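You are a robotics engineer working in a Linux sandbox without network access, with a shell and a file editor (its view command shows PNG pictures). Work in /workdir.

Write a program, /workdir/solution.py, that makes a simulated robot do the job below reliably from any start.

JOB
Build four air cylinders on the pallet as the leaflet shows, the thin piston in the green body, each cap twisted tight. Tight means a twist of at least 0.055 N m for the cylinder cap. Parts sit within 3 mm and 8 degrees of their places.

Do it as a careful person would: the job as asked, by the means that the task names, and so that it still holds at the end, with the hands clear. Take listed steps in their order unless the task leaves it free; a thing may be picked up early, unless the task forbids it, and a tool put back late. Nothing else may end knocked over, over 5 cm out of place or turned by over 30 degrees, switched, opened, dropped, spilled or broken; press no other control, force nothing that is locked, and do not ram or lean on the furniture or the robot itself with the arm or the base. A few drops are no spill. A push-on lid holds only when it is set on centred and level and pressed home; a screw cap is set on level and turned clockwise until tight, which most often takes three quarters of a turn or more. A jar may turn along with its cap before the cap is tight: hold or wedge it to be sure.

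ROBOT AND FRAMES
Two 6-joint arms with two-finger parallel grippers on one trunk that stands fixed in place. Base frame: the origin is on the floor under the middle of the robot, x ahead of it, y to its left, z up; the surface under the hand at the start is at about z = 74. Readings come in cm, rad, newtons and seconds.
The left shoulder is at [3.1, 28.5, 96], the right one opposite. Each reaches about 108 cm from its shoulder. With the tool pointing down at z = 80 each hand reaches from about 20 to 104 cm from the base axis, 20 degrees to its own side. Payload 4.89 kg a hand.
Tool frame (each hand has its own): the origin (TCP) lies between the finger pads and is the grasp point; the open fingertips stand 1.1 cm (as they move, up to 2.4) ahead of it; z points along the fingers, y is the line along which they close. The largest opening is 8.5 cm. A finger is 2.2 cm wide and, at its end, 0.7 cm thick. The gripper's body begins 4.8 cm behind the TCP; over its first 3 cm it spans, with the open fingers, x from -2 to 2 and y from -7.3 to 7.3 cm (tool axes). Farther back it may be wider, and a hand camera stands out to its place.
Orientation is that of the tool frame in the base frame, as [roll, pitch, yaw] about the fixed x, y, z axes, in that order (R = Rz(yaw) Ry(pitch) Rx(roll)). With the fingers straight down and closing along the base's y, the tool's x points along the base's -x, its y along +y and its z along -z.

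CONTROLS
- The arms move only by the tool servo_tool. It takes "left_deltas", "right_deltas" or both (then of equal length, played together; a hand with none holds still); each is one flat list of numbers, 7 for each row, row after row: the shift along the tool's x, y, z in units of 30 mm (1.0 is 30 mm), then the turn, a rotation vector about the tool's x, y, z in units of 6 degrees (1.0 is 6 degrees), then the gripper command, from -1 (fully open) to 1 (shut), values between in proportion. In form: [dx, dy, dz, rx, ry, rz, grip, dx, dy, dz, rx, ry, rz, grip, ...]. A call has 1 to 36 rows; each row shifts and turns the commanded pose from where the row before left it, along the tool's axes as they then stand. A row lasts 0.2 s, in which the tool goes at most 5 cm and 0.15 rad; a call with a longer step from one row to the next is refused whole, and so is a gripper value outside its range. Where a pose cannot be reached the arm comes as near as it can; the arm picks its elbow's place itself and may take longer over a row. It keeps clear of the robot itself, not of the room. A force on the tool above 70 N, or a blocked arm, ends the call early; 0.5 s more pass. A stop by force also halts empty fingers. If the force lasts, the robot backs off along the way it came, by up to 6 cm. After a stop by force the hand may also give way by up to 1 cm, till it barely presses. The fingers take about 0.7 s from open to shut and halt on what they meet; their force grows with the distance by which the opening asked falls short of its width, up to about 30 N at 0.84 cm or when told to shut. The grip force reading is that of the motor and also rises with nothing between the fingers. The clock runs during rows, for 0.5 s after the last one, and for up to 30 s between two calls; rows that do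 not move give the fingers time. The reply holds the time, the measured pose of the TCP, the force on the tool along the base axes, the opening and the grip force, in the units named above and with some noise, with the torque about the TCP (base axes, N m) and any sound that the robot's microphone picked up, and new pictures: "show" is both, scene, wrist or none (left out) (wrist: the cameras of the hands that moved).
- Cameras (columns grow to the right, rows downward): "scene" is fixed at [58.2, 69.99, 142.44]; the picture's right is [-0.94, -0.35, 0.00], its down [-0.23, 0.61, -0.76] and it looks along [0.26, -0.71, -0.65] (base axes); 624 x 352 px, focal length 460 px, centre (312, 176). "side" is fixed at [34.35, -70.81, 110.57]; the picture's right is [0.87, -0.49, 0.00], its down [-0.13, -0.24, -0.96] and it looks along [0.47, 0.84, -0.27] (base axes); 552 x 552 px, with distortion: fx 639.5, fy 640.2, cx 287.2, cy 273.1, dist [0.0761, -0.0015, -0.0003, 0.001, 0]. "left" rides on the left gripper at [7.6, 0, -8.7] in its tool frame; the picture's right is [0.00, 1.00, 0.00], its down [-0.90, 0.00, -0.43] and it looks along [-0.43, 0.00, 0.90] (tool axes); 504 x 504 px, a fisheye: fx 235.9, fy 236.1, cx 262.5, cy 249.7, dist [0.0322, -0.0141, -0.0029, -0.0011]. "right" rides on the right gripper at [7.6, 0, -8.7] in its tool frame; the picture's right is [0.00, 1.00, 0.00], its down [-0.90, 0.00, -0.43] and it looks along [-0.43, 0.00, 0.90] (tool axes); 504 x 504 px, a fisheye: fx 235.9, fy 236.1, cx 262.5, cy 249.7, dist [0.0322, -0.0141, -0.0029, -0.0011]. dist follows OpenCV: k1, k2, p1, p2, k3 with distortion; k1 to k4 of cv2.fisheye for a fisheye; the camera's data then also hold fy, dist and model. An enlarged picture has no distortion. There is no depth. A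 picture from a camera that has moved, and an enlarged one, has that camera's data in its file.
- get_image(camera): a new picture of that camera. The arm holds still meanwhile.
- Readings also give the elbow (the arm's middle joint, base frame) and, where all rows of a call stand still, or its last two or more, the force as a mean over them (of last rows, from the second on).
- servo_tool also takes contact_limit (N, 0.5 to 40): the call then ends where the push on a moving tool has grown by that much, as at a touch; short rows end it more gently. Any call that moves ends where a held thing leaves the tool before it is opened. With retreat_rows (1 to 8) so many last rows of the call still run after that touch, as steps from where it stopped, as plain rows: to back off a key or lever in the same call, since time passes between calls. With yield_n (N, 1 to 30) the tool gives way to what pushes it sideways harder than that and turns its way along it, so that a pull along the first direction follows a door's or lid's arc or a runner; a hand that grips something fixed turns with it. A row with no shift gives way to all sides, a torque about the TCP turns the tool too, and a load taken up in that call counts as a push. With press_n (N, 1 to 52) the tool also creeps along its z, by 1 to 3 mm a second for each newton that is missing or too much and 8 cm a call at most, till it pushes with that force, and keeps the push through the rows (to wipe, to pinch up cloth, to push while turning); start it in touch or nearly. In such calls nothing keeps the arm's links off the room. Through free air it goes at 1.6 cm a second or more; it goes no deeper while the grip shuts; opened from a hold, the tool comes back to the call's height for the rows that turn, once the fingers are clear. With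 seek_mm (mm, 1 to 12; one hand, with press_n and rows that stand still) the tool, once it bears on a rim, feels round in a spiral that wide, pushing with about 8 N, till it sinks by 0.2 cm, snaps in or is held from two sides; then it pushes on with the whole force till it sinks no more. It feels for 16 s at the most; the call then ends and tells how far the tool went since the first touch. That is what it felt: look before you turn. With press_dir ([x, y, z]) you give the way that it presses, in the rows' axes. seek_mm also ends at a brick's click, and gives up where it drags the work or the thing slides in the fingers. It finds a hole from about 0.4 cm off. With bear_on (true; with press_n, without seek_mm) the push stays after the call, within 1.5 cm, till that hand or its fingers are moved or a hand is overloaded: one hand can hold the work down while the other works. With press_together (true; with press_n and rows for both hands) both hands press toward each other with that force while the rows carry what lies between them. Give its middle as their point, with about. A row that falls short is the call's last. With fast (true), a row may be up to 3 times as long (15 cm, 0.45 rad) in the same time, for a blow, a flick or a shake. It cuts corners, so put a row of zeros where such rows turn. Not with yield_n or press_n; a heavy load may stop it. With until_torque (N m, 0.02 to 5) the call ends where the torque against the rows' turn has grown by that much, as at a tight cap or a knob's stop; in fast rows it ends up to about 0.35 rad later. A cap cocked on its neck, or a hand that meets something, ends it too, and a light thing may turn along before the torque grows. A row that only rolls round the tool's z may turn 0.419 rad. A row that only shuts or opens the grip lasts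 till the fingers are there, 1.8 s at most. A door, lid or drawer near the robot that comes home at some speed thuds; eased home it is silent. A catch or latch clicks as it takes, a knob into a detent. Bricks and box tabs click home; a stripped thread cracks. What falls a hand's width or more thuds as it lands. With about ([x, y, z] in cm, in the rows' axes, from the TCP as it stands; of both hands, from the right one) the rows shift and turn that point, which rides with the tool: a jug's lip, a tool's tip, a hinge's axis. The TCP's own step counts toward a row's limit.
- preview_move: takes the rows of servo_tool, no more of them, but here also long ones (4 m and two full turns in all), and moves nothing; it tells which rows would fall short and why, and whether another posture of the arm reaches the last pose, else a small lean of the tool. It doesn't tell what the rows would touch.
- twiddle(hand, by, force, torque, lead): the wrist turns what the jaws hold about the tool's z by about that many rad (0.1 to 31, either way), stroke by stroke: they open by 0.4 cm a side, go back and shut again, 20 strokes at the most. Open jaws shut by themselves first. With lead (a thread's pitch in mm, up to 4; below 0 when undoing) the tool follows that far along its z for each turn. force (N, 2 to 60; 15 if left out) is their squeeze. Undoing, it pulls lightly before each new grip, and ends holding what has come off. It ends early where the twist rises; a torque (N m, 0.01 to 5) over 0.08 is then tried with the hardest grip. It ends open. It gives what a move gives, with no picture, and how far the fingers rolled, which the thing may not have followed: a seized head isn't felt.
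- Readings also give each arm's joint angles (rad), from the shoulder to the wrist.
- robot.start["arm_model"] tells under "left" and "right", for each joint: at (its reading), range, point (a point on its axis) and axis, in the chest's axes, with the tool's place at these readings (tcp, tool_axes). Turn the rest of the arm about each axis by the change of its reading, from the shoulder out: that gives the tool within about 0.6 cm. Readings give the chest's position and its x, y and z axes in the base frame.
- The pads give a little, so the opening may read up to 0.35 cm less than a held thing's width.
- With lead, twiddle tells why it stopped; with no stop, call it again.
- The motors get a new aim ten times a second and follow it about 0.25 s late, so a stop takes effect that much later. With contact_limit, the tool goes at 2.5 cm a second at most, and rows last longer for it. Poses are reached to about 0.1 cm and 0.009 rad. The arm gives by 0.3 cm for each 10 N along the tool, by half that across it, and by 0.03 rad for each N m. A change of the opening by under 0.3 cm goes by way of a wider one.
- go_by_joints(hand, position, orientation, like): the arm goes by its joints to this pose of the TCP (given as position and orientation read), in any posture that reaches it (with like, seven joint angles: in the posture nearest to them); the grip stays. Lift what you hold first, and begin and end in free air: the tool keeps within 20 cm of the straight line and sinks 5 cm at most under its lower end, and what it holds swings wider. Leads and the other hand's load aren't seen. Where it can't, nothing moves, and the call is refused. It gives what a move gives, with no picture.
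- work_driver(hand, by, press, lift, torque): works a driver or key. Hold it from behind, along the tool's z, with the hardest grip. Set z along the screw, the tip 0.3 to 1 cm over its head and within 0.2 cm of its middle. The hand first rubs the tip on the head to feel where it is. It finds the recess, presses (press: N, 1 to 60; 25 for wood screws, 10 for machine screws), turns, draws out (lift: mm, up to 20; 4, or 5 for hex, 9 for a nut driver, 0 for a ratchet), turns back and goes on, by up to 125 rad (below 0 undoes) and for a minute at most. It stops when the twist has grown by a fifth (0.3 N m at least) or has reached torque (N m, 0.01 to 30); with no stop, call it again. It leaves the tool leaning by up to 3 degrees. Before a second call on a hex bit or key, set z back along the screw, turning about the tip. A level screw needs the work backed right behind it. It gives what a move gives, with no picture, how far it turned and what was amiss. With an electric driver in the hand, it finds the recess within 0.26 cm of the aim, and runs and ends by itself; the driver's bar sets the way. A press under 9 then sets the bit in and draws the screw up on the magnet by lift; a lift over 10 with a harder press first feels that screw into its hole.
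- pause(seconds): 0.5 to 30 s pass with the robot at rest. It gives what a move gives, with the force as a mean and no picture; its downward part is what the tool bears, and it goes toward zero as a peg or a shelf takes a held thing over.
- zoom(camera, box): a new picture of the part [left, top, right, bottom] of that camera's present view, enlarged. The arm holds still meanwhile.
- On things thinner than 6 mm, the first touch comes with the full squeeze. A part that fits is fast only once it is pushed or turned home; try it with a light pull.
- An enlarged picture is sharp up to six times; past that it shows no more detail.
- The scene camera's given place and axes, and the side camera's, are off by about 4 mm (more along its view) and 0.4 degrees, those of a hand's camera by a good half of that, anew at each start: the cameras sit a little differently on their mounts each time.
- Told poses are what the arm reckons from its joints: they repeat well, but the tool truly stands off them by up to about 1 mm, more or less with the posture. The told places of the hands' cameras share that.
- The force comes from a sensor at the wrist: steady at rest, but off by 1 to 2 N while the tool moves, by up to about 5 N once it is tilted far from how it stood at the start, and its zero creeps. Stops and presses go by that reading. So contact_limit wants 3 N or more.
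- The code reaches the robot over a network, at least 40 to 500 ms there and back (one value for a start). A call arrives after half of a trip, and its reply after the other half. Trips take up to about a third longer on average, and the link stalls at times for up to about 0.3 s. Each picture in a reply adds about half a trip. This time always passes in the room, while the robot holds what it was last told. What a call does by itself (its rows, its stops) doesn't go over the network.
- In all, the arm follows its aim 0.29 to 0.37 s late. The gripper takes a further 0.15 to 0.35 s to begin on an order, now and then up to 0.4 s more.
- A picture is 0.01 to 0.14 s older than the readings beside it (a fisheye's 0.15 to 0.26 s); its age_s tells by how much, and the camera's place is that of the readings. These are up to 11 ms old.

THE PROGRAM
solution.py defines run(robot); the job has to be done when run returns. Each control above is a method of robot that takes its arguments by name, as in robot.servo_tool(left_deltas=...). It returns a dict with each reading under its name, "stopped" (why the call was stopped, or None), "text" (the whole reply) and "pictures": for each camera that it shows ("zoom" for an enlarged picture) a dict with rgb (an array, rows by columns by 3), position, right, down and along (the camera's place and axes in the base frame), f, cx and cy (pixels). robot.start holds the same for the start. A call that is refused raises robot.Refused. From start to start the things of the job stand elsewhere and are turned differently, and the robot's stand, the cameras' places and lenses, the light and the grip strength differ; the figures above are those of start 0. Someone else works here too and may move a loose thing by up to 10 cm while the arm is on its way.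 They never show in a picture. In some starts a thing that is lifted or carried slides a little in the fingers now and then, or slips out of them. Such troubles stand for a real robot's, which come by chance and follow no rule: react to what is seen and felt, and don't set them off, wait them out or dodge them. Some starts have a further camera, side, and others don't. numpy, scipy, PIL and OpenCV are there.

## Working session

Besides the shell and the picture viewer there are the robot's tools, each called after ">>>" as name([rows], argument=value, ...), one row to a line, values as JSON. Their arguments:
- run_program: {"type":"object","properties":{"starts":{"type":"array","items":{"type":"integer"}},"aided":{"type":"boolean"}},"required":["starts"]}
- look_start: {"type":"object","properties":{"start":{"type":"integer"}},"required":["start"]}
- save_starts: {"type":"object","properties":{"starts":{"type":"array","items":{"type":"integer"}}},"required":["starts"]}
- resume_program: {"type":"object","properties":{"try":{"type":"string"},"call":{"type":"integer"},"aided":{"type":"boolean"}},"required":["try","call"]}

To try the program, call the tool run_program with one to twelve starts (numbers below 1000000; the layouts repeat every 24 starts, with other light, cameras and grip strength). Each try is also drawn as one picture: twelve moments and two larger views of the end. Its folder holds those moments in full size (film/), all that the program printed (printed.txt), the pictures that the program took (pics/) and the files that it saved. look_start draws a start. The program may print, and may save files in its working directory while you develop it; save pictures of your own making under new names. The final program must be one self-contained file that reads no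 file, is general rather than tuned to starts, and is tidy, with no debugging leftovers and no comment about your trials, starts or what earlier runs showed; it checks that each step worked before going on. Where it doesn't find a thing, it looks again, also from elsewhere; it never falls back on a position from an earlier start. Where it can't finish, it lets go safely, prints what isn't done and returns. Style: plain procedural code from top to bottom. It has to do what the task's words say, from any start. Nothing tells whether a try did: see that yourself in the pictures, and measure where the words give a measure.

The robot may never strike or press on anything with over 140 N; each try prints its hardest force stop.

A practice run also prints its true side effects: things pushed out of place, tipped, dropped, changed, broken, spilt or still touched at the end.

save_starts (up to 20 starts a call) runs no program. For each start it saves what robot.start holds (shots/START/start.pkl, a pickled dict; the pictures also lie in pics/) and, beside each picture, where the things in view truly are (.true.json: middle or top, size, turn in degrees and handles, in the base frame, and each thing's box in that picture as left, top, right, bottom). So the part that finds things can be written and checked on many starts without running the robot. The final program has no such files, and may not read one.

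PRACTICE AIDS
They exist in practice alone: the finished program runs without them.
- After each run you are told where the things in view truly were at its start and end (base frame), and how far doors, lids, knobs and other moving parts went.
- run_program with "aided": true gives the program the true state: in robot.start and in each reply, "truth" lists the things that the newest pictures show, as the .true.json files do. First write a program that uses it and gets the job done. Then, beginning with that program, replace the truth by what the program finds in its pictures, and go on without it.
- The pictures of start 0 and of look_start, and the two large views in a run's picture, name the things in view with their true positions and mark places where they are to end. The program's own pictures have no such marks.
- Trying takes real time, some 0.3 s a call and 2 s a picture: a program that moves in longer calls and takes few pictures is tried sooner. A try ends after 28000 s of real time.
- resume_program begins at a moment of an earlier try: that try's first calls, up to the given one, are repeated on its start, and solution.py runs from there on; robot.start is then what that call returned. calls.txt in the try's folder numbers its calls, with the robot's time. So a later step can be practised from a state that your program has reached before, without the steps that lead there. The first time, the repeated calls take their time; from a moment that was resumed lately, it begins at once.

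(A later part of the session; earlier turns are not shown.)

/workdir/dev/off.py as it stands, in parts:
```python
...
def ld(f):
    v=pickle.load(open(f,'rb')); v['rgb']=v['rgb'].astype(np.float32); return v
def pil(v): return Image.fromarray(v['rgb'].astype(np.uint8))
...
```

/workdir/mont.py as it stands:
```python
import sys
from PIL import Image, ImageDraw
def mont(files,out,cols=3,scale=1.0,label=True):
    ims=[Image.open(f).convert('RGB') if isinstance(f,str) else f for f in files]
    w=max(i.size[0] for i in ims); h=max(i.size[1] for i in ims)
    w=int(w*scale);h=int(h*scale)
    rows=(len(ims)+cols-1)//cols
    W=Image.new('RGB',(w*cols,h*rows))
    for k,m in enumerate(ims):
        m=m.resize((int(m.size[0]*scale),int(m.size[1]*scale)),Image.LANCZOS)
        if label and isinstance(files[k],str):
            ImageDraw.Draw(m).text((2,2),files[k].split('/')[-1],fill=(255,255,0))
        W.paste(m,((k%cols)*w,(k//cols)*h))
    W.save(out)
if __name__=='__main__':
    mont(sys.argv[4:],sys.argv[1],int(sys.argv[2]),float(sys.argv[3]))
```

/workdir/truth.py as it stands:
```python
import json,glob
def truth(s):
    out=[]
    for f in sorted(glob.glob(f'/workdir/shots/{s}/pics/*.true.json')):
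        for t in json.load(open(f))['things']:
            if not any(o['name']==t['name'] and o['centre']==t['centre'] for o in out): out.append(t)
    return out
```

>>> run_program(starts=[120,121,122,123,124,125,127,128])

```text
start 120: the program ran to its end; ended at 2432 s after 1005 calls; force stops 0; side effects: none; picture: runs/032_start120/film.png
truly, at the start (base frame, cm): assembly pallet middle [86.1, 4.3, 76.0], turned -3.0 degrees; wide-bore cylinder body middle [79.8, 21.0, 75.2], turned -180.0 degrees; wide piston middle [76.0, -0.9, 75.0], turned 28.0 degrees; coil spring middle [75.0, -6.7, 74.7], turned -164.0 degrees; narrow-bore cylinder body middle [70.8, 21.3, 75.1], turned -1.0 degrees; thin piston middle [99.0, 27.4, 75.0], turned 6.0 degrees; coil spring middle [90.8, 18.0, 74.7], turned -93.0 degrees; wide-bore cylinder body middle [69.5, 8.5, 75.2], turned 21.0 degrees; wide piston middle [72.8, 31.3, 75.0], turned 113.0 degrees; coil spring middle [75.3, 13.1, 74.7], turned 69.0 degrees; wide-bore cylinder body middle [88.8, 27.5, 75.2], turned -82.0 degrees; wide piston middle [68.6, 26.4, 75.0], turned -11.0 degrees; coil spring middle [71.4, -6.0, 74.7], turned 150.0 degrees; cylinder cap middle [83.8, -10.0, 74.4], turned 140.0 degrees; cylinder cap middle [77.1, -21.1, 74.4], turned -144.0 degrees; cylinder cap middle [69.0, -12.8, 74.4], turned 57.0 degrees
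truly, at the end (base frame, cm): assembly pallet middle [86.1, 4.3, 76.0], turned -4.0 degrees; wide-bore cylinder body middle [82.5, -1.3, 78.7], turned 123.0 degrees; wide piston middle [82.5, -1.3, 78.8], turned -19.0 degrees; coil spring middle [75.0, -6.7, 74.7], turned -164.0 degrees; narrow-bore cylinder body middle [83.1, 10.2, 78.6], turned -26.0 degrees; thin piston middle [83.2, 10.3, 78.8], turned -22.0 degrees; wide-bore cylinder body middle [89.0, -1.7, 78.7], turned -10.0 degrees; wide piston middle [89.7, 9.7, 78.8], turned 76.0 degrees; coil spring middle [89.7, 9.8, 78.9], turned -122.0 degrees; wide-bore cylinder body middle [89.7, 9.8, 78.7], turned -114.0 degrees; wide piston middle [83.1, 14.6, 75.0], turned 29.0 degrees; coil spring middle [82.6, -1.4, 78.9], turned 87.0 degrees; cylinder cap middle [83.1, 10.2, 79.7], turned 49.0 degrees; cylinder cap middle [82.5, -1.3, 80.0], turned 75.0 degrees; cylinder cap middle [89.7, 9.8, 80.0], turned 0.0 degrees; cylinder cap middle [90.2, -24.4, 74.4], turned -46.0 degrees
Trouble: DROP silver body.
Trouble: DROP thin piston.
Trouble: DROP wide piston.
Trouble: DROP wide piston.
Trouble: no wide piston was found.
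Trouble: the fallen wide piston cannot be reached.
Trouble: no wide piston was found.
Trouble: no wide piston was found.
Trouble: no wide piston was found.
Trouble: no wide piston was found.
Trouble: DROP spring.
Trouble: the cap did not come tight.
Cylinder 1 (orange body): done.
Cylinder 2 (silver body): not done: wide piston, spring, cap, tightening.
Cylinder 3 (green body): done.
Cylinder 4 (orange body): done.

start 121: the program ran to its end; ended at 1502 s after 639 calls; force stops 0; side effects: none; picture: runs/032_start121/film.png
truly, at the start (base frame, cm): assembly pallet middle [85.7, 10.6, 76.0], turned -3.0 degrees; wide-bore cylinder body middle [75.2, 32.5, 75.2], turned -64.0 degrees; wide piston middle [85.9, 31.2, 75.0], turned -42.0 degrees; coil spring middle [67.6, 13.2, 74.7], turned 140.0 degrees; narrow-bore cylinder body middle [93.5, 33.9, 75.1], turned 77.0 degrees; thin piston middle [63.6, 14.1, 75.0], turned -126.0 degrees; coil spring middle [91.7, -10.4, 74.7], turned 96.0 degrees; wide-bore cylinder body middle [81.6, 24.6, 75.2], turned 54.0 degrees; wide piston middle [65.1, 3.0, 75.0], turned 25.0 degrees; coil spring middle [68.5, 25.6, 74.7], turned 67.0 degrees; wide-bore cylinder body middle [67.1, 35.1, 75.2], turned -53.0 degrees; wide piston middle [73.3, 5.9, 75.0], turned 46.0 degrees; coil spring middle [83.5, -11.1, 74.7], turned 8.0 degrees; cylinder cap middle [73.6, 25.6, 74.4], turned 82.0 degrees; cylinder cap middle [70.2, -7.0, 74.4], turned -175.0 degrees; cylinder cap middle [88.2, -17.9, 74.4], turned -131.0 degrees
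truly, at the end (base frame, cm): assembly pallet middle [85.8, 10.5, 76.0], turned -3.0 degrees; wide-bore cylinder body middle [82.1, 5.0, 78.7], turned -96.0 degrees; wide piston middle [89.2, 16.1, 78.8], turned -67.0 degrees; coil spring middle [89.3, 16.0, 78.9], turned 112.0 degrees; narrow-bore cylinder body middle [82.7, 16.4, 78.6], turned 61.0 degrees; thin piston middle [82.7, 16.5, 78.8], turned -175.0 degrees; coil spring middle [82.1, 5.0, 78.9], turned 51.0 degrees; wide-bore cylinder body middle [88.7, 4.6, 78.7], turned 82.0 degrees; wide piston middle [88.6, 4.6, 78.8], turned 29.0 degrees; coil spring middle [82.7, 16.5, 78.9], turned 35.0 degrees; wide-bore cylinder body middle [89.3, 16.1, 78.7], turned -64.0 degrees; wide piston middle [82.1, 4.9, 78.8], turned -32.0 degrees; coil spring middle [88.6, 4.6, 78.9], turned -4.0 degrees; cylinder cap middle [82.7, 16.4, 79.7], turned 25.0 degrees; cylinder cap middle [89.3, 16.1, 80.0], turned 129.0 degrees; cylinder cap middle [88.7, 4.6, 80.0], turned -125.0 degrees
Trouble: DROP thin piston.
Trouble: DROP wide piston.
Trouble: DROP cap.
Trouble: DROP cap.
Trouble: DROP cap.
Cylinder 1 (orange body): done.
Cylinder 2 (silver body): done.
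Cylinder 3 (green body): done.
Cylinder 4 (orange body): done.

start 122: the program ran to its end; ended at 1765 s after 781 calls; force stops 0; side effects: none; picture: runs/032_start122/film.png
truly, at the start (base frame, cm): assembly pallet middle [80.6, 13.6, 76.0], turned 3.0 degrees; wide-bore cylinder body middle [69.5, 33.7, 75.2], turned 104.0 degrees; wide piston middle [83.9, 32.2, 75.0], turned 144.0 degrees; coil spring middle [64.4, 4.6, 74.7], turned -112.0 degrees; narrow-bore cylinder body middle [78.3, 32.1, 75.1], turned -61.0 degrees; thin piston middle [71.0, 22.1, 75.0], turned -83.0 degrees; coil spring middle [70.0, 12.6, 74.7], turned -34.0 degrees; wide-bore cylinder body middle [65.3, 22.0, 75.2], turned -36.0 degrees; wide piston middle [78.3, 41.2, 75.0], turned 141.0 degrees; coil spring middle [69.8, 1.5, 74.7], turned -129.0 degrees; wide-bore cylinder body middle [63.3, 35.5, 75.2], turned -82.0 degrees; wide piston middle [67.4, 8.3, 75.0], turned 108.0 degrees; coil spring middle [62.3, 14.9, 74.7], turned 66.0 degrees; cylinder cap middle [67.9, -4.4, 74.4], turned -3.0 degrees; cylinder cap middle [85.1, -7.2, 74.4], turned 101.0 degrees; cylinder cap middle [75.6, -4.1, 74.4], turned -94.0 degrees
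truly, at the end (base frame, cm): assembly pallet middle [80.7, 13.6, 76.0], turned 3.0 degrees; wide-bore cylinder body middle [77.7, 7.7, 78.7], turned 73.0 degrees; wide piston middle [84.2, 8.1, 78.8], turned -106.0 degrees; coil spring middle [84.2, 8.2, 78.9], turned -124.0 degrees; narrow-bore cylinder body middle [77.0, 19.2, 78.6], turned -93.0 degrees; thin piston middle [77.1, 19.2, 78.8], turned 150.0 degrees; coil spring middle [76.9, 19.2, 78.9], turned -65.0 degrees; wide-bore cylinder body middle [84.2, 8.0, 78.7], turned -68.0 degrees; wide piston middle [83.6, 19.6, 78.8], turned 61.0 degrees; coil spring middle [77.7, 7.7, 78.9], turned -156.0 degrees; wide-bore cylinder body middle [83.6, 19.6, 78.7], turned -113.0 degrees; wide piston middle [77.6, 7.6, 78.8], turned 76.0 degrees; coil spring middle [83.6, 19.6, 78.9], turned 33.0 degrees; cylinder cap middle [77.0, 19.2, 79.7], turned -54.0 degrees; cylinder cap middle [84.2, 8.0, 80.0], turned 49.0 degrees; cylinder cap middle [83.6, 19.6, 80.0], turned -150.0 degrees
Trouble: DROP green body.
Trouble: DROP thin piston.
Trouble: DROP wide piston.
Trouble: DROP wide piston.
Trouble: the left hand did not arrive (stopped in row 4 (left hand): the held thing left the tool; the commanded pose is now the measured one).
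Trouble: DROP spring.
Trouble: the hand touched something on its way to the spring.
Trouble: DROP cap.
Trouble: DROP cap.
Cylinder 1 (orange body): done.
Cylinder 2 (silver body): done.
Cylinder 3 (green body): done.
Cylinder 4 (orange body): done.

start 123: the program ran to its end; ended at 2277 s after 918 calls; force stops 0; side effects: none; picture: runs/032_start123/film.png
truly, at the start (base frame, cm): assembly pallet middle [84.3, 6.5, 76.0], turned -1.0 degrees; wide-bore cylinder body middle [71.6, 31.1, 75.2], turned 124.0 degrees; wide piston middle [65.0, -3.7, 75.0], turned -58.0 degrees; coil spring middle [64.8, 15.2, 74.7], turned 28.0 degrees; narrow-bore cylinder body middle [67.2, 4.5, 75.1], turned -99.0 degrees; thin piston middle [73.7, 37.9, 75.0], turned -68.0 degrees; coil spring middle [72.2, 13.4, 74.7], turned 131.0 degrees; wide-bore cylinder body middle [78.4, 22.4, 75.2], turned 85.0 degrees; wide piston middle [73.6, 5.7, 75.0], turned -121.0 degrees; coil spring middle [71.0, 25.7, 74.7], turned 83.0 degrees; wide-bore cylinder body middle [95.6, 31.3, 75.2], turned 115.0 degrees; wide piston middle [67.9, 10.9, 75.0], turned -97.0 degrees; coil spring middle [70.6, -2.5, 74.7], turned 38.0 degrees; cylinder cap middle [88.9, -20.5, 74.4], turned 2.0 degrees; cylinder cap middle [86.7, -14.1, 74.4], turned 18.0 degrees; cylinder cap middle [76.7, -19.3, 74.4], turned -4.0 degrees
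truly, at the end (base frame, cm): assembly pallet middle [84.4, 6.5, 76.0], turned -1.0 degrees; wide-bore cylinder body middle [80.9, 0.8, 78.7], turned 130.0 degrees; wide piston middle [87.6, 0.8, 78.8], turned -71.0 degrees; coil spring middle [64.8, 15.2, 74.7], turned 28.0 degrees; narrow-bore cylinder body middle [81.2, 12.2, 78.6], turned -99.0 degrees; thin piston middle [81.1, 12.2, 78.8], turned -118.0 degrees; coil spring middle [72.2, 13.4, 74.7], turned 131.0 degrees; wide-bore cylinder body middle [87.5, 0.7, 78.7], turned 85.0 degrees; wide piston middle [80.9, 0.8, 78.8], turned -114.0 degrees; coil spring middle [79.2, 16.1, 74.8], turned 87.0 degrees; wide-bore cylinder body middle [87.7, 12.2, 78.7], turned 175.0 degrees; wide piston middle [87.7, 12.1, 78.8], turned -74.0 degrees; coil spring middle [70.6, -2.5, 74.7], turned 38.0 degrees; cylinder cap middle [88.9, -20.5, 74.4], turned 2.0 degrees; cylinder cap middle [86.7, -14.1, 74.4], turned 18.0 degrees; cylinder cap middle [76.7, -19.3, 74.4], turned -4.0 degrees
Trouble: DROP wide piston.
Trouble: DROP wide piston.
Trouble: DROP spring.
Trouble: the fingers missed the spring.
Trouble: the fingers missed the spring.
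Trouble: the hand touched something on its way to the spring.
Trouble: the hand touched something on its way to the spring.
Trouble: the hand touched something on its way to the spring.
Trouble: the hand touched something on its way to the spring.
Trouble: the fingers missed the spring.
Trouble: the fingers missed the spring.
Trouble: the fingers missed the spring.
Trouble: the fingers missed the spring.
Trouble: the hand touched something on its way to the spring.
Trouble: the fingers missed the spring.
Trouble: the hand touched something on its way to the spring.
Trouble: the hand touched something on its way to the spring.
Trouble: the hand touched something on its way to the spring.
Trouble: the hand touched something on its way to the spring.
Trouble: the fingers missed the spring.
Trouble: the hand touched something on its way to the spring.
Trouble: the fingers missed the spring.
Trouble: the fingers missed the spring.
Trouble: the fingers missed the spring.
Trouble: the hand touched something on its way to the spring.
Trouble: the hand touched something on its way to the spring.
Cylinder 1 (orange body): not done: spring, cap, tightening.
Cylinder 2 (silver body): not done: spring, cap, tightening.
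Cylinder 3 (green body): not done: spring, cap, tightening.
Cylinder 4 (orange body): not done: spring, cap, tightening.

start 124: the program ran to its end; ended at 1317 s after 576 calls; force stops 0; side effects: none; picture: runs/032_start124/film.png
truly, at the start (base frame, cm): assembly pallet middle [88.4, 10.4, 76.0], turned -172.0 degrees; wide-bore cylinder body middle [74.3, 21.2, 75.2], turned 97.0 degrees; wide piston middle [76.0, 29.8, 75.0], turned 168.0 degrees; coil spring middle [85.4, -20.7, 74.7], turned 40.0 degrees; narrow-bore cylinder body middle [81.0, 32.4, 75.1], turned 87.0 degrees; thin piston middle [67.8, 3.5, 75.0], turned 21.0 degrees; coil spring middle [88.4, -4.8, 74.7], turned -102.0 degrees; wide-bore cylinder body middle [70.7, 27.9, 75.2], turned -86.0 degrees; wide piston middle [67.2, 20.8, 75.0], turned 107.0 degrees; coil spring middle [94.6, -16.6, 74.7], turned -75.0 degrees; wide-bore cylinder body middle [89.0, 29.1, 75.2], turned -9.0 degrees; wide piston middle [72.3, 5.5, 75.0], turned -89.0 degrees; coil spring middle [78.8, -13.5, 74.7], turned 68.0 degrees; cylinder cap middle [69.5, -25.1, 74.4], turned -177.0 degrees; cylinder cap middle [91.7, -26.8, 74.4], turned -57.0 degrees; cylinder cap middle [81.6, -8.0, 74.4], turned 118.0 degrees
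truly, at the end (base frame, cm): assembly pallet middle [88.5, 10.3, 76.0], turned -172.0 degrees; wide-bore cylinder body middle [85.9, 4.2, 78.7], turned 67.0 degrees; wide piston middle [84.4, 15.5, 78.8], turned -16.0 degrees; coil spring middle [86.0, 4.2, 78.9], turned -18.0 degrees; narrow-bore cylinder body middle [92.5, 5.0, 78.6], turned -8.0 degrees; thin piston middle [92.5, 5.0, 78.8], turned -5.0 degrees; coil spring middle [91.0, 16.4, 78.9], turned -107.0 degrees; wide-bore cylinder body middle [84.4, 15.5, 78.7], turned -121.0 degrees; wide piston middle [90.9, 16.4, 78.8], turned 77.0 degrees; coil spring middle [92.6, 5.0, 78.9], turned -98.0 degrees; wide-bore cylinder body middle [90.9, 16.4, 78.7], turned -40.0 degrees; wide piston middle [85.9, 4.1, 78.8], turned -117.0 degrees; coil spring middle [84.4, 15.6, 78.9], turned 36.0 degrees; cylinder cap middle [92.5, 5.0, 79.7], turned 141.0 degrees; cylinder cap middle [85.9, 4.2, 80.0], turned -28.0 degrees; cylinder cap middle [84.4, 15.5, 80.0], turned 61.0 degrees
Trouble: the silver body is not where it was.
Trouble: DROP silver body.
Trouble: DROP wide piston.
Trouble: DROP wide piston.
Trouble: DROP spring.
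Cylinder 1 (orange body): done.
Cylinder 2 (silver body): done.
Cylinder 3 (green body): done.
Cylinder 4 (orange body): done.

start 125: the program ran to its end; ended at 2090 s after 910 calls; force stops 0; side effects: none; picture: runs/032_start125/film.png
truly, at the start (base frame, cm): assembly pallet middle [80.9, 2.9, 76.0], turned 5.0 degrees; wide-bore cylinder body middle [70.4, 19.1, 75.2], turned -63.0 degrees; wide piston middle [80.8, 16.1, 75.0], turned 73.0 degrees; coil spring middle [68.1, -23.4, 74.7], turned 111.0 degrees; narrow-bore cylinder body middle [62.2, 26.2, 75.1], turned -82.0 degrees; thin piston middle [77.6, -12.1, 75.0], turned -112.0 degrees; coil spring middle [69.6, 13.2, 74.7], turned -32.0 degrees; wide-bore cylinder body middle [75.2, 31.0, 75.2], turned 93.0 degrees; wide piston middle [84.4, 26.9, 75.0], turned -3.0 degrees; coil spring middle [60.0, 3.8, 74.7], turned 152.0 degrees; wide-bore cylinder body middle [77.4, 23.6, 75.2], turned 131.0 degrees; wide piston middle [66.0, 33.0, 75.0], turned -137.0 degrees; coil spring middle [71.2, -9.0, 74.7], turned 157.0 degrees; cylinder cap middle [61.8, -11.2, 74.4], turned 119.0 degrees; cylinder cap middle [96.8, -24.2, 74.4], turned 53.0 degrees; cylinder cap middle [63.4, 19.9, 74.4], turned -171.0 degrees
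truly, at the end (base frame, cm): assembly pallet middle [81.0, 2.9, 76.0], turned 5.0 degrees; wide-bore cylinder body middle [78.2, -3.2, 78.7], turned -95.0 degrees; wide piston middle [84.7, -2.5, 78.8], turned 53.0 degrees; coil spring middle [78.1, -3.2, 78.9], turned 133.0 degrees; narrow-bore cylinder body middle [77.2, 8.3, 78.6], turned -96.0 degrees; thin piston middle [77.2, 8.4, 78.8], turned 32.0 degrees; coil spring middle [83.7, 8.9, 78.9], turned -65.0 degrees; wide-bore cylinder body middle [84.7, -2.6, 78.7], turned 80.0 degrees; wide piston middle [78.1, -3.2, 78.8], turned 131.0 degrees; coil spring middle [77.2, 8.3, 78.9], turned 174.0 degrees; wide-bore cylinder body middle [83.7, 8.9, 78.7], turned 100.0 degrees; wide piston middle [83.7, 8.9, 78.8], turned 135.0 degrees; coil spring middle [84.8, -2.5, 78.9], turned -33.0 degrees; cylinder cap middle [77.2, 8.3, 79.7], turned 66.0 degrees; cylinder cap middle [78.2, -3.2, 80.0], turned 52.0 degrees; cylinder cap middle [83.7, 8.9, 80.0], turned 132.0 degrees
Trouble: DROP silver body.
Trouble: DROP silver body.
Trouble: DROP thin piston.
Trouble: DROP wide piston.
Trouble: DROP wide piston.
Trouble: the hand touched something on its way to the wide piston.
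Trouble: the hand touched something on its way to the wide piston.
Trouble: DROP spring.
Trouble: DROP spring.
Trouble: DROP cap.
Trouble: DROP cap.
Trouble: DROP cap.
Cylinder 1 (orange body): done.
Cylinder 2 (silver body): done.
Cylinder 3 (green body): done.
Cylinder 4 (orange body): done.

start 127: the program ran to its end; ended at 4702 s after 1568 calls; force stops 0; side effects: none; picture: runs/032_start127/film.png
truly, at the start (base frame, cm): assembly pallet middle [88.5, 8.0, 76.0], turned 0.0 degrees; wide-bore cylinder body middle [80.5, 34.7, 75.2], turned 126.0 degrees; wide piston middle [70.5, 2.2, 75.0], turned -132.0 degrees; coil spring middle [75.0, 3.5, 74.7], turned -7.0 degrees; narrow-bore cylinder body middle [92.0, 32.7, 75.1], turned -21.0 degrees; thin piston middle [82.0, -3.8, 75.0], turned -152.0 degrees; coil spring middle [74.4, 8.9, 74.7], turned -83.0 degrees; wide-bore cylinder body middle [81.1, 23.1, 75.2], turned -107.0 degrees; wide piston middle [91.4, 24.0, 75.0], turned -17.0 degrees; coil spring middle [92.6, -15.9, 74.7], turned 159.0 degrees; wide-bore cylinder body middle [72.3, 31.6, 75.2], turned -149.0 degrees; wide piston middle [79.7, 10.9, 75.0], turned -18.0 degrees; coil spring middle [78.9, 5.7, 74.7], turned 76.0 degrees; cylinder cap middle [86.9, -13.7, 74.4], turned -131.0 degrees; cylinder cap middle [72.6, -6.6, 74.4], turned 10.0 degrees; cylinder cap middle [92.0, -4.8, 74.4], turned -106.0 degrees
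truly, at the end (base frame, cm): assembly pallet middle [88.1, 8.3, 76.0], turned 3.0 degrees; wide-bore cylinder body middle [91.0, 14.2, 78.7], turned 145.0 degrees; wide piston middle [91.5, 2.7, 78.8], turned -158.0 degrees; coil spring middle [91.6, 2.8, 78.9], turned -28.0 degrees; narrow-bore cylinder body middle [83.8, 15.4, 79.2], turned -22.0 degrees; thin piston middle [83.8, 15.4, 79.4], turned 114.0 degrees; coil spring middle [76.6, 3.8, 74.7], turned 160.0 degrees; wide-bore cylinder body middle [91.6, 2.7, 78.7], turned 91.0 degrees; wide piston middle [91.0, 14.3, 78.8], turned 47.0 degrees; coil spring middle [92.6, -15.9, 74.7], turned 159.0 degrees; wide-bore cylinder body middle [85.0, 2.4, 78.7], turned -177.0 degrees; wide piston middle [85.0, 2.3, 78.8], turned -51.0 degrees; coil spring middle [85.0, 2.4, 78.9], turned -179.0 degrees; cylinder cap middle [86.9, -13.7, 74.4], turned -131.0 degrees; cylinder cap middle [85.0, 2.4, 80.0], turned -47.0 degrees; cylinder cap middle [91.6, 2.7, 80.0], turned 6.0 degrees
Trouble: DROP green body.
Trouble: DROP orange body.
Trouble: DROP orange body.
Trouble: DROP silver body.
Trouble: DROP silver body.
Trouble: the left hand has no clear way.
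Trouble: DROP silver body.
Trouble: DROP thin piston.
Trouble: the hand touched something on its way to the thin piston.
Trouble: the fingers missed the thin piston.
Trouble: the fingers missed the thin piston.
Trouble: the fingers missed the thin piston.
Trouble: the fingers missed the thin piston.
Trouble: DROP wide piston.
Trouble: DROP wide piston.
Trouble: the hand touched something on its way to the wide piston.
Trouble: the hand touched something on its way to the wide piston.
Trouble: the hand touched something on its way to the wide piston.
Trouble: the hand touched something on its way to the wide piston.
Trouble: DROP wide piston.
Trouble: the hand touched something on its way to the wide piston.
Trouble: DROP spring.
Trouble: DROP spring.
Trouble: DROP cap.
Trouble: DROP cap.
Cylinder 1 (orange body): not done: wide piston, spring, cap, tightening.
Cylinder 2 (silver body): done.
Cylinder 3 (green body): not done: thin piston, spring, cap, tightening.
Cylinder 4 (orange body): done.

start 128: the program ran to its end; ended at 4212 s after 1490 calls; force stops 0; side effects: none; picture: runs/032_start128/film.png
truly, at the start (base frame, cm): assembly pallet middle [83.5, -2.0, 76.0], turned 0.0 degrees; wide-bore cylinder body middle [80.6, 20.7, 75.2], turned 15.0 degrees; wide piston middle [77.2, 14.2, 75.0], turned 100.0 degrees; coil spring middle [75.0, 10.3, 74.7], turned -23.0 degrees; narrow-bore cylinder body middle [73.3, 25.8, 75.1], turned 116.0 degrees; thin piston middle [64.8, 14.6, 75.0], turned 143.0 degrees; coil spring middle [68.2, 6.7, 74.7], turned 73.0 degrees; wide-bore cylinder body middle [94.0, 23.4, 75.2], turned 49.0 degrees; wide piston middle [73.8, 1.7, 75.0], turned 132.0 degrees; coil spring middle [68.8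, -31.0, 74.7], turned -170.0 degrees; wide-bore cylinder body middle [89.9, 15.4, 75.2], turned 19.0 degrees; wide piston middle [64.7, 0.8, 75.0], turned -102.0 degrees; coil spring middle [74.7, -24.4, 74.7], turned -71.0 degrees; cylinder cap middle [69.3, -8.3, 74.4], turned 143.0 degrees; cylinder cap middle [71.8, -16.4, 74.4], turned 29.0 degrees; cylinder cap middle [80.7, -22.9, 74.4], turned 72.0 degrees
truly, at the end (base frame, cm): assembly pallet middle [83.6, -2.0, 76.0], turned 0.0 degrees; wide-bore cylinder body middle [68.0, 2.2, 76.0], turned 170.0 degrees; wide piston middle [71.3, 2.2, 75.0], turned -20.0 degrees; coil spring middle [82.5, 6.2, 78.8], turned 66.0 degrees; narrow-bore cylinder body middle [80.2, 3.7, 78.6], turned 84.0 degrees; thin piston middle [83.8, 2.9, 78.7], turned -92.0 degrees; coil spring middle [86.8, -7.9, 78.9], turned 66.0 degrees; wide-bore cylinder body middle [86.8, -7.7, 78.7], turned 40.0 degrees; wide piston middle [86.8, -7.8, 78.8], turned 129.0 degrees; coil spring middle [68.8, -31.0, 74.7], turned -170.0 degrees; wide-bore cylinder body middle [80.2, -7.7, 78.7], turned -11.0 degrees; wide piston middle [80.2, -7.7, 78.8], turned -142.0 degrees; coil spring middle [80.2, -7.8, 78.9], turned -110.0 degrees; cylinder cap middle [86.8, -7.7, 80.0], turned 107.0 degrees; cylinder cap middle [80.2, -7.7, 80.0], turned -27.0 degrees; cylinder cap middle [80.7, -22.9, 74.4], turned 73.0 degrees
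Trouble: DROP wide piston.
Trouble: DROP thin piston.
Trouble: the hand touched something on its way to the thin piston.
Trouble: the hand touched something on its way to the thin piston.
Trouble: the hand touched something on its way to the thin piston.
Trouble: the hand touched something on its way to the thin piston.
Trouble: the hand touched something on its way to the thin piston.
Trouble: DROP wide piston.
Trouble: the fingers missed the wide piston.
Trouble: the fingers missed the wide piston.
Trouble: DROP spring.
Trouble: the spring does not sit right in the fingers.
Trouble: the hand touched something on its way to the spring.
Trouble: the hand touched something on its way to the spring.
Trouble: the hand touched something on its way to the spring.
Trouble: the hand touched something on its way to the spring.
Trouble: the hand touched something on its way to the spring.
Trouble: the hand touched something on its way to the spring.
Trouble: the hand touched something on its way to the spring.
Trouble: the hand touched something on its way to the spring.
Trouble: DROP spring.
Trouble: the hand touched something on its way to the spring.
Trouble: the hand touched something on its way to the spring.
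Trouble: the hand touched something on its way to the spring.
Trouble: DROP cap.
Trouble: the cap is not where it was set down.
Trouble: DROP cap.
Cylinder 1 (orange body): not done: spring, cap, tightening.
Cylinder 2 (silver body): done.
Cylinder 3 (green body): not done: thin piston, spring, cap, tightening.
Cylinder 4 (orange body): done.
```

```bash
cd /workdir; cat > rec.sh <<'EOF'
#!/bin/bash
f=$(ls -d /workdir/runs/$1* | tail -1)
grep -E "EXAMINE|RIGHT|Trouble|^  touch|set down|glide failed" $f/log.txt | sed -e 's/  ribs [0-9.]*//; s/np.int64//g; s/array//; s/  */ /g; s/\[ /[/g; s/ \]/]/g; s/ t [0-9.]*$//; s/Trouble: the hand touched something on its way to the/TOUCH/; s/Trouble: the fingers missed the/MISSED/' | cut -c1-${2:-130}
EOF
chmod +x rec.sh; ./rec.sh 032_start120 | sed -n '/DROP wide/,$p' | head -42; echo; ./rec.sh 032_start123 | sed -n '/DROP spring/,$p' | head -14
```

```text
Trouble: DROP wide piston.
#75 #76 EXAMINE wide piston [80.4 21.6 74.] [80.36 21.63 75.1] [-0.03 0.01 1.] 0.87
Trouble: DROP wide piston.
#88 #89 EXAMINE wide piston [83. 14.6 74.] [82.26 15.04 75.73] [-0.64 0.32 0.7] 0.45
#90 #91 EXAMINE wide piston [84. -42.4 74.] [84.22 -43.42 75.14] [-0.23 -0.39 -0.89] 0.32
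#102 #103 EXAMINE wide piston [83. 14.6 74.] [82.22 15.01 75.55] [-0.64 0.26 0.72] 0.41
#104 #105 EXAMINE wide piston [83.9 -43. 74.] [83.59 -43.59 75.49] [0.22 -0.38 -0.9] 0.30
Trouble: no wide piston was found.
#128 #129 EXAMINE wide piston [83. 14.6 74.] [82.37 15.39 75.9] [-0.35 0.58 0.74] 0.45
#130 #131 EXAMINE wide piston [84. -42.5 74.] [84.49 -43.18 74.68] [-0.63 -0.71 -0.32] 0.55
RIGHT wide piston [84.5 -43.2 74.7] room -1.2 right [48. 20.] width 1.96 (([69.985, 1.182, 74.]), (-75), -65)
Trouble: the fallen wide piston cannot be reached.
#141 #142 EXAMINE wide piston [83.8 -43.4 74.] [83.65 -43.55 75.42] [0.22 -0.41 -0.88] 0.24
#143 #144 EXAMINE wide piston [83. 14.6 74.] [82.26 15.03 75.72] [-0.64 0.31 0.7] 0.47
#155 #156 EXAMINE wide piston [83.8 -43.6 74.] [83.96 -43.23 75.11] [0.42 -0.01 -0.91] 0.21
#157 #158 EXAMINE wide piston [83. 14.6 74.] [82.28 15.37 75.95] [-0.37 0.58 0.73] 0.41
Trouble: no wide piston was found.
#169 #170 EXAMINE wide piston [83. 14.5 74.] [82.27 15.13 75.63] [-0.61 0.32 0.73] 0.42
#171 #172 EXAMINE wide piston [84. -42.4 74.] [84.4 -43.27 75.7] [0.49 -0.79 0.38] 0.45
#183 #184 EXAMINE wide piston [83. 14.6 74.] [82.29 15.37 75.94] [-0.37 0.57 0.73] 0.39
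#185 #186 EXAMINE wide piston [83.9 -43. 74.] [83.89 -43.51 75.78] [0.66 -0.39 -0.64] 0.30
Trouble: no wide piston was found.
#197 #198 EXAMINE wide piston [83.1 14.5 74.] [82.24 14.73 75.25] [-0.18 -0.41 -0.89] 0.39
#199 #200 EXAMINE wide piston [84. -42.4 74.] [84.55 -43.47 75.43] [0.5 -0.78 0.39] 0.50
#211 #212 EXAMINE wide piston [83. 14.6 74.] [82.29 15. 75.66] [-0.63 0.31 0.71] 0.47
#213 #214 EXAMINE wide piston [83.9 -43. 74.] [83.42 -43.73 75.99] [0.74 -0.62 -0.25] 0.29
Trouble: no wide piston was found.
#225 #226 EXAMINE wide piston [83. 14.6 74.] [82.25 15.14 75.73] [-0.61 0.41 0.68] 0.48
#227 #228 EXAMINE wide piston [84. -42.4 74.] [84.41 -43.29 75.73] [0.49 -0.78 0.39] 0.44
#239 #240 EXAMINE wide piston [83. 14.6 74.] [82.28 14.63 75.8] [-0.02 -0.76 -0.65] 0.49
#241 #242 EXAMINE wide piston [83.9 -42.9 74.] [83.69 -43.44 75.55] [0.37 -0.21 -0.9] 0.22
Trouble: no wide piston was found.
#253 #254 EXAMINE wide piston [83.1 14.6 74.] [82.3 14.66 75.8] [-0.03 -0.75 -0.65] 0.50
#255 #256 EXAMINE wide piston [84. -42.4 74.] [84.43 -43.09 74.72] [-0.64 -0.71 -0.29] 0.55
Trouble: DROP spring.
#273 #274 EXAMINE wide piston [83. 14.6 74.] [82.26 15.04 75.71] [-0.63 0.33 0.7] 0.49
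#275 #276 EXAMINE wide piston [84. -42.4 74.] [84.44 -43.25 75.71] [0.48 -0.79 0.39] 0.54
#277 #278 EXAMINE spring [92.4 24. 74.] [92.7 24.07 74.73] [-0.95 0.3 -0.01] 0.85
#289 #290 EXAMINE wide piston [83. 14.6 74.] [82.39 15.33 75.82] [-0.32 0.56 0.76] 0.49
#291 #292 EXAMINE wide piston [83.9 -43. 74.] [83.14 -43.62 76.12] [-0.78 -0.5 0.38] 0.27
#293 #294 EXAMINE spring [92.4 24. 74.] [92.68 24.07 74.73] [-0.95 0.3 -0.] 0.64
RIGHT spring [92.7 24.1 74.7] room 0.4 left [-18. 15.] width 1.47 (([69.962, 12.171, 74.]), (-80), -65)

Trouble: DROP spring.
#86 #87 EXAMINE spring [78.2 16.4 74.] [78.04 16.45 75.26] [-0.87 0.49 -0.01] 0.55
RIGHT spring [78. 16.5 75.3] room 0.4 left [-30. 15.] width 1.47 (([68.179, -11.672, 74.]), (70), -65)
MISSED spring.
#97 #98 EXAMINE spring [78.2 16.4 74.] [78.2 16.37 75.07] [-0.87 0.5 -0.01] 0.64
RIGHT spring [78.2 16.4 75.1] room 0.4 left [-30. 25.] width 1.47 (([68.169, -11.573, 74.]), (70), -65)
MISSED spring.
#108 #109 EXAMINE spring [79.1 16.1 74.] [78.84 16.28 75.34] [1. -0.04 0.01] 0.76
RIGHT spring [78.8 16.3 75.3] room -0.4 left [-2. 20.] width 1.47 (([68.175, -11.613, 74.]), (70), -65)
TOUCH spring.
#119 #120 EXAMINE spring [79.1 16.1 74.] [78.83 16.27 75.35] [1. -0.04 0.01] 0.77
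RIGHT spring [78.8 16.3 75.3] room -0.4 left [-2. 20.] width 1.47 (([68.172, -11.601, 74.]), (70), -65)
TOUCH spring.
#130 #131 EXAMINE spring [79.1 16.1 74.] [78.84 16.28 75.35] [1. -0.04 0.01] 0.76
```

```bash
cd /workdir; ./rec.sh 032_start127 110 | grep -v "set down" | sed -n '/DROP thin/,$p' | awk '{k=$0; gsub(/#[0-9]+ /,"",k); gsub(/\.[0-9]+/,"",k); if(!(k in s)){s[k]=1; print}}' | head -50; echo; ./rec.sh 032_start128 110 | grep -v "set down"| sed -n '/DROP thin/,$p' | awk '{k=$0; gsub(/#[0-9]+ /,"",k); gsub(/\.[0-9]+/,"",k); if(!(k in s)){s[k]=1; print}}' | head -40
```

```text
Trouble: DROP thin piston.
#145 #146 EXAMINE thin piston [85.5 13.6 78.] [85.55 13.66 79.02] [0.45 0.01 -0.89] 0.70
RIGHT thin piston [85.6 13.7 79.] room 0.9 left [-179. 10.] width 1.58 (([72.491, -14.064, 74.]), (80), -65)
TOUCH thin piston.
#156 #157 EXAMINE thin piston [85.5 13.6 78.] [85.56 13.68 78.95] [0.44 -0.02 -0.9] 0.64
RIGHT thin piston [85.6 13.7 78.9] room 1.1 left [-93. 35.] width 1.98 (([72.442, -14.093, 74.]), (80), -65)
MISSED thin piston.
RIGHT thin piston [85.4 13.7 78.9] room 1.1 left [-122. 35.] width 1.87 (([72.482, -14.076, 74.]), (80), -65)
#178 #179 EXAMINE thin piston [83.8 14.9 78.] [83.56 14.88 79.64] [0.37 -0.05 -0.93] 0.72
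RIGHT thin piston [83.6 14.9 79.6] room -0.3 left [142. 20.] width 1.63 (([78.017, -11.768, 74.]), (90), -60)
#189 #190 EXAMINE thin piston [83.8 15.2 78.] [83.67 15.24 79.65] [0.39 -0.06 -0.92] 0.79
RIGHT thin piston [83.7 15.2 79.6] room -0.1 left [112. 25.] width 1.83 (([78.04 , -11.715, 74.]), (90), -60)
#200 #201 EXAMINE thin piston [84.1 15.5 78.] [84.1 15.45 79.6] [0.45 -0.04 -0.89] 0.69
Trouble: DROP wide piston.
#213 #214 EXAMINE wide piston [90.1 22. 74.] [89.8 21.77 74.8] [-0.54 -0.76 -0.36] 0.97
#215 #216 EXAMINE thin piston [84.1 15.5 78.] [84.06 15.42 79.66] [0.45 -0. -0.89] 0.70
RIGHT wide piston [89.8 21.8 74.8] room 0.9 left [55. 10.] width 1.96 (([77.997, -11.715, 74.]), (90), -60)
#217 #218 EXAMINE wide piston [78.2 -11.8 74.] [78.28 -11.29 75.11] [-0.01 0. 1.] 0.89
#230 #231 EXAMINE wide piston [91.2 14.2 78.] [91.29 13.77 78.9] [0.22 -0.32 -0.92] 0.52
#244 #245 EXAMINE wide piston [91.2 14.2 78.] [91.56 13.91 78.42] [0.34 0.17 -0.92] 0.59
RIGHT wide piston [91.6 13.9 78.4] room 0.9 left [-94. 35.] width 1.99 (([78.023, -11.699, 74.]), (90), -60)
TOUCH wide piston.
#257 #258 EXAMINE wide piston [91.6 14.2 78.] [90.94 14.42 80.62] [-0.08 0.3 0.95] 0.56 home
#271 #272 EXAMINE wide piston [91.6 14.2 78.] [90.9 13.87 79.83] [-0.4 0.05 0.91] 0.55
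RIGHT wide piston [90.9 13.9 79.8] room 1.5 left [-8. -0.] width 1.96 (([78.026, -11.67 , 74.]), (55), -25)
#284 #285 EXAMINE wide piston [91.1 14.2 78.] [91.44 14.19 79.23] [0.02 0.68 0.73] 0.55
RIGHT wide piston [91.4 14.2 79.2] room 1.5 left [-92. 10.] width 1.96 (([78.008, -11.796, 74.]), (60), -30)
RIGHT wide piston [90.9 13.9 79.8] room 1.5 left [-5. 20.] width 1.96 (([78.021, -11.778, 74.]), (45), -5)
#310 #311 EXAMINE wide piston [91.2 14.2 78.] [91.13 14.33 80.75] [0.14 0.1 0.98] 0.61 home
#340 #341 EXAMINE wide piston [79.1 10.8 74.] [79.08 10.91 75.16] [-0.02 0.01 1.] 0.85
RIGHT wide piston [91.3 13.9 78.9] room 0.6 left [-116. -60.] width 2.00 (([78.01, -11.69, 74.]), (0), 35)
#369 #370 EXAMINE wide piston [91.1 14.2 78.] [91.61 13.79 78.41] [0.4 -0.08 -0.91] 0.55 home
Trouble: DROP spring.
#400 #401 EXAMINE spring [76.2 2.6 74.] [74.95 3.52 74.8] [0.02 0. 1.] 0.65
#402 #403 EXAMINE spring [84.2 0.8 78.] [85.11 1. 79.55] [-0.01 0.4 0.92] 0.30
#404 #405 EXAMINE spring [84.6 4.1 78.] [84.44 1.94 80.93] [-0.01 -0.71 0.7] 0.37
#406 #407 EXAMINE spring [89.4 14.4 78.] [90.26 13.78 81.04] [-0.04 -0.72 0.69] 0.36
#408 #409 EXAMINE spring [92.4 13.5 78.] [90.21 14.87 81.54] [-0.3 0.24 0.92] 0.38
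#424 #425 EXAMINE spring [76.2 2.9 74.] [74.96 3.53 74.74] [0.01 0.01 1.] 0.65
#426 #427 EXAMINE spring [86.4 2.1 78.] [84.8 2.44 79.68] [-0.39 0. 0.92] 0.36 home
#428 #429 EXAMINE spring [84.2 0.8 78.] [85.53 1.18 79.28] [-0.54 0.84 0.01] 0.34
#430 #431 EXAMINE spring [84.6 4.1 78.] [84.76 2.43 79.9] [-0.38 -0.01 0.92] 0.39 home
#432 #433 EXAMINE spring [89.4 14.4 78.] [90.79 14.14 79.71] [-0.36 0.23 0.9] 0.40
#434 #435 EXAMINE spring [91.4 12.9 78.] [90.79 14.09 79.53] [-0.29 0.23 0.93] 0.38
#448 #449 EXAMINE wide piston [91.1 14.2 78.] [90.79 14.13 79.64] [-0.59 0.34 0.73] 0.55
#452 #453 EXAMINE spring [80.4 5. 74.] [80.35 5.06 74.76] [0.01 0. 1.] 0.63
#454 #455 EXAMINE spring [76.2 2.6 74.] [74.95 3.53 74.8] [0.01 -0. 1.] 0.65
#456 #457 EXAMINE spring [84.5 4.1 78.] [84.2 2.17 81.12] [-0.32 -0.19 0.93] 0.35
#458 #459 EXAMINE spring [84. 0.9 78.] [84.5 2.56 80.57] [-0.34 0.19 0.92] 0.36
#462 #463 EXAMINE spring [92.4 15. 78.] [90.67 13.67 80.7] [-0.37 -0.26 0.89] 0.42

Trouble: DROP thin piston.
#58 #59 EXAMINE thin piston [84. 2.2 78.] [83.62 2.89 78.91] [-0.58 0.77 -0.26] 0.80
RIGHT thin piston [83.6 2.9 78.9] room -0.4 left [-53. 15.] width 1.58 (([67.522, 14.1 , 74.]), (-80), -65)
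TOUCH thin piston.
RIGHT thin piston [83.6 2.9 79.] room -0.4 left [-52. 15.] width 1.58 (([67.473, 14.095, 74.]), (-80), -65)
RIGHT thin piston [83.6 2.9 78.9] room -0.4 left [-54. 15.] width 1.58 (([67.477, 14.088, 74.]), (-80), -65)
RIGHT thin piston [83.6 2.9 78.9] room -0.4 left [-52. 15.] width 1.58 (([67.512, 14.099, 74.]), (-80), -65)
RIGHT thin piston [83.6 2.9 79.] room -0.4 left [-50. 10.] width 1.58 (([67.511, 14.137, 74.]), (-80), -65)
#113 #114 EXAMINE thin piston [83.9 2.2 78.] [83.67 2.89 78.86] [-0.61 0.76 -0.23] 0.79
Trouble: DROP wide piston.
#131 #132 EXAMINE wide piston [80.4 -7.5 78.] [80.47 -7.7 79.27] [0.37 -0.14 -0.92] 0.61
RIGHT wide piston [80.5 -7.7 79.3] room 1.1 right [130. 35.] width 2.00 (([70.484, 0.173, 74.]), (105), -65)
MISSED wide piston.
#144 #145 EXAMINE wide piston [80.4 -7.5 78.] [80.89 -7.2 78.16] [0.42 0.02 -0.91] 0.54
#146 #147 EXAMINE wide piston [84. -47.6 74.] [83.77 -50.5 78.81] [-0.14 -0.94 -0.31] 0.29
#160 #161 EXAMINE wide piston [80.4 -7.5 78.] [80.27 -8. 78.94] [-0.01 -0.34 -0.94] 0.56
RIGHT wide piston [80.3 -8. 78.9] room 1.5 right [-91. -65.] width 1.96 (([67.486, -23.928, 74.]), (0), 35)
#173 #174 EXAMINE wide piston [80.4 -7.6 78.] [80.37 -7.45 80.43] [0.04 0.36 0.93] 0.59 home
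#175 #176 EXAMINE wide piston [84. -47.6 74.] [83.64 -46.74 75.48] [0.33 -0.2 -0.92] 0.21
#177 #178 EXAMINE thin piston [84.1 2.2 78.] [83.66 2.89 78.92] [-0.58 0.77 -0.28] 0.81
#189 #190 EXAMINE wide piston [80.4 -7.6 78.] [80.08 -7.54 79.61] [-0.58 -0.35 0.73] 0.51
#191 #192 EXAMINE wide piston [84. -48. 74.] [83.72 -50.47 78.82] [-0.13 -0.96 -0.26] 0.25
Trouble: DROP spring.
#209 #210 EXAMINE spring [86.5 2.1 78.] [85.61 4.42 80.81] [0.08 -0.04 1.] 0.71
#214 held [-0.112 0.154 0.028] [0.1 -0.5] 0.26 gap 1.47Trouble: the spring does not sit right in the fingers.
#226 #227 EXAMINE spring [82.4 6.2 78.] [82.44 6.08 78.98] [-0.88 0.48 -0.01] 0.73
#228 #229 EXAMINE spring [66.9 0.2 74.] [66.7 0.02 74.73] [0.03 0.01 1.] 0.64
RIGHT spring [82.4 6.1 79.] room -0.4 left [-29. 15.] width 1.47 (([70.518, 6.11 , 74.]), (-115), -65)
TOUCH spring.
#241 #242 EXAMINE spring [82.4 6.2 78.] [80.2 3.63 79.48] [-0.3 -0.19 0.93] 0.29
#243 #244 EXAMINE spring [86.1 2.2 78.] [86.13 4.34 81.] [-0.36 0.21 0.91] 0.35
#245 #246 EXAMINE spring [85.4 5.1 78.] [82.45 6.08 78.94] [-0.88 0.48 -0.01] 0.74
RIGHT spring [82.4 6.1 78.9] room -0.4 left [-29. 15.] width 1.47 (([69.51 , 6.166, 74.]), (-110), -65)
#260 #261 EXAMINE spring [86.4 2.1 78.] [84.33 3.77 78.94] [-0.31 0.23 0.92] 0.23
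RIGHT spring [82.5 6.1 78.9] room -0.4 left [-29. 15.] width 1.47 (([69.503, 6.102, 74.]), (-110), -65)
#275 #276 EXAMINE spring [82.4 6.2 78.] [82.4 6.11 79.] [-0.87 0.49 -0.02] 0.73
RIGHT spring [82.4 6.1 79.] room -0.4 left [-29. 15.] width 1.47 (([70.5 , 6.113, 74.]), (-115), -65)
#286 #287 EXAMINE thin piston [84.1 2.2 78.] [83.62 2.86 79.] [-0.57 0.77 -0.28] 0.79
#288 #289 EXAMINE spring [82.4 6.2 78.] [82.4 6.14 79.12] [-0.87 0.49 -0.03] 0.70
RIGHT spring [82.4 6.1 79.1] room -0.4 left [-29. 15.] width 1.47 (([69.542, 6.108, 74.]), (-110), -65)
```

```bash
cd /workdir; cat > dev/show.py <<'EOF'
"""show.py cols scale run:n,n,... : montage of saved views"""
from off import *
from PIL import ImageDraw
ims=[]
for a in sys.argv[3:]:
    r,ns=a.split(":"); d=sorted(glob.glob(f"/workdir/runs/{r}*"))[-1]
    for n in ns.split(","):
        f=glob.glob(f"{d}/{int(n):03d}_*")[0]; im=pil(ld(f)) if f.endswith("pkl") else Image.open(f).convert("RGB")
        ImageDraw.Draw(im).text((4,4),f"{r[-3:]} {n}",fill=(255,0,0),font_size=22); ims.append(im)
mont(ims,"/workdir/m.png",int(sys.argv[1]),float(sys.argv[2]))
EOF
cd dev; python3 show.py 4 0.75 032_start120:88,89,130,131 032_start123:86,87,108,109
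```

```text
(no output)
```

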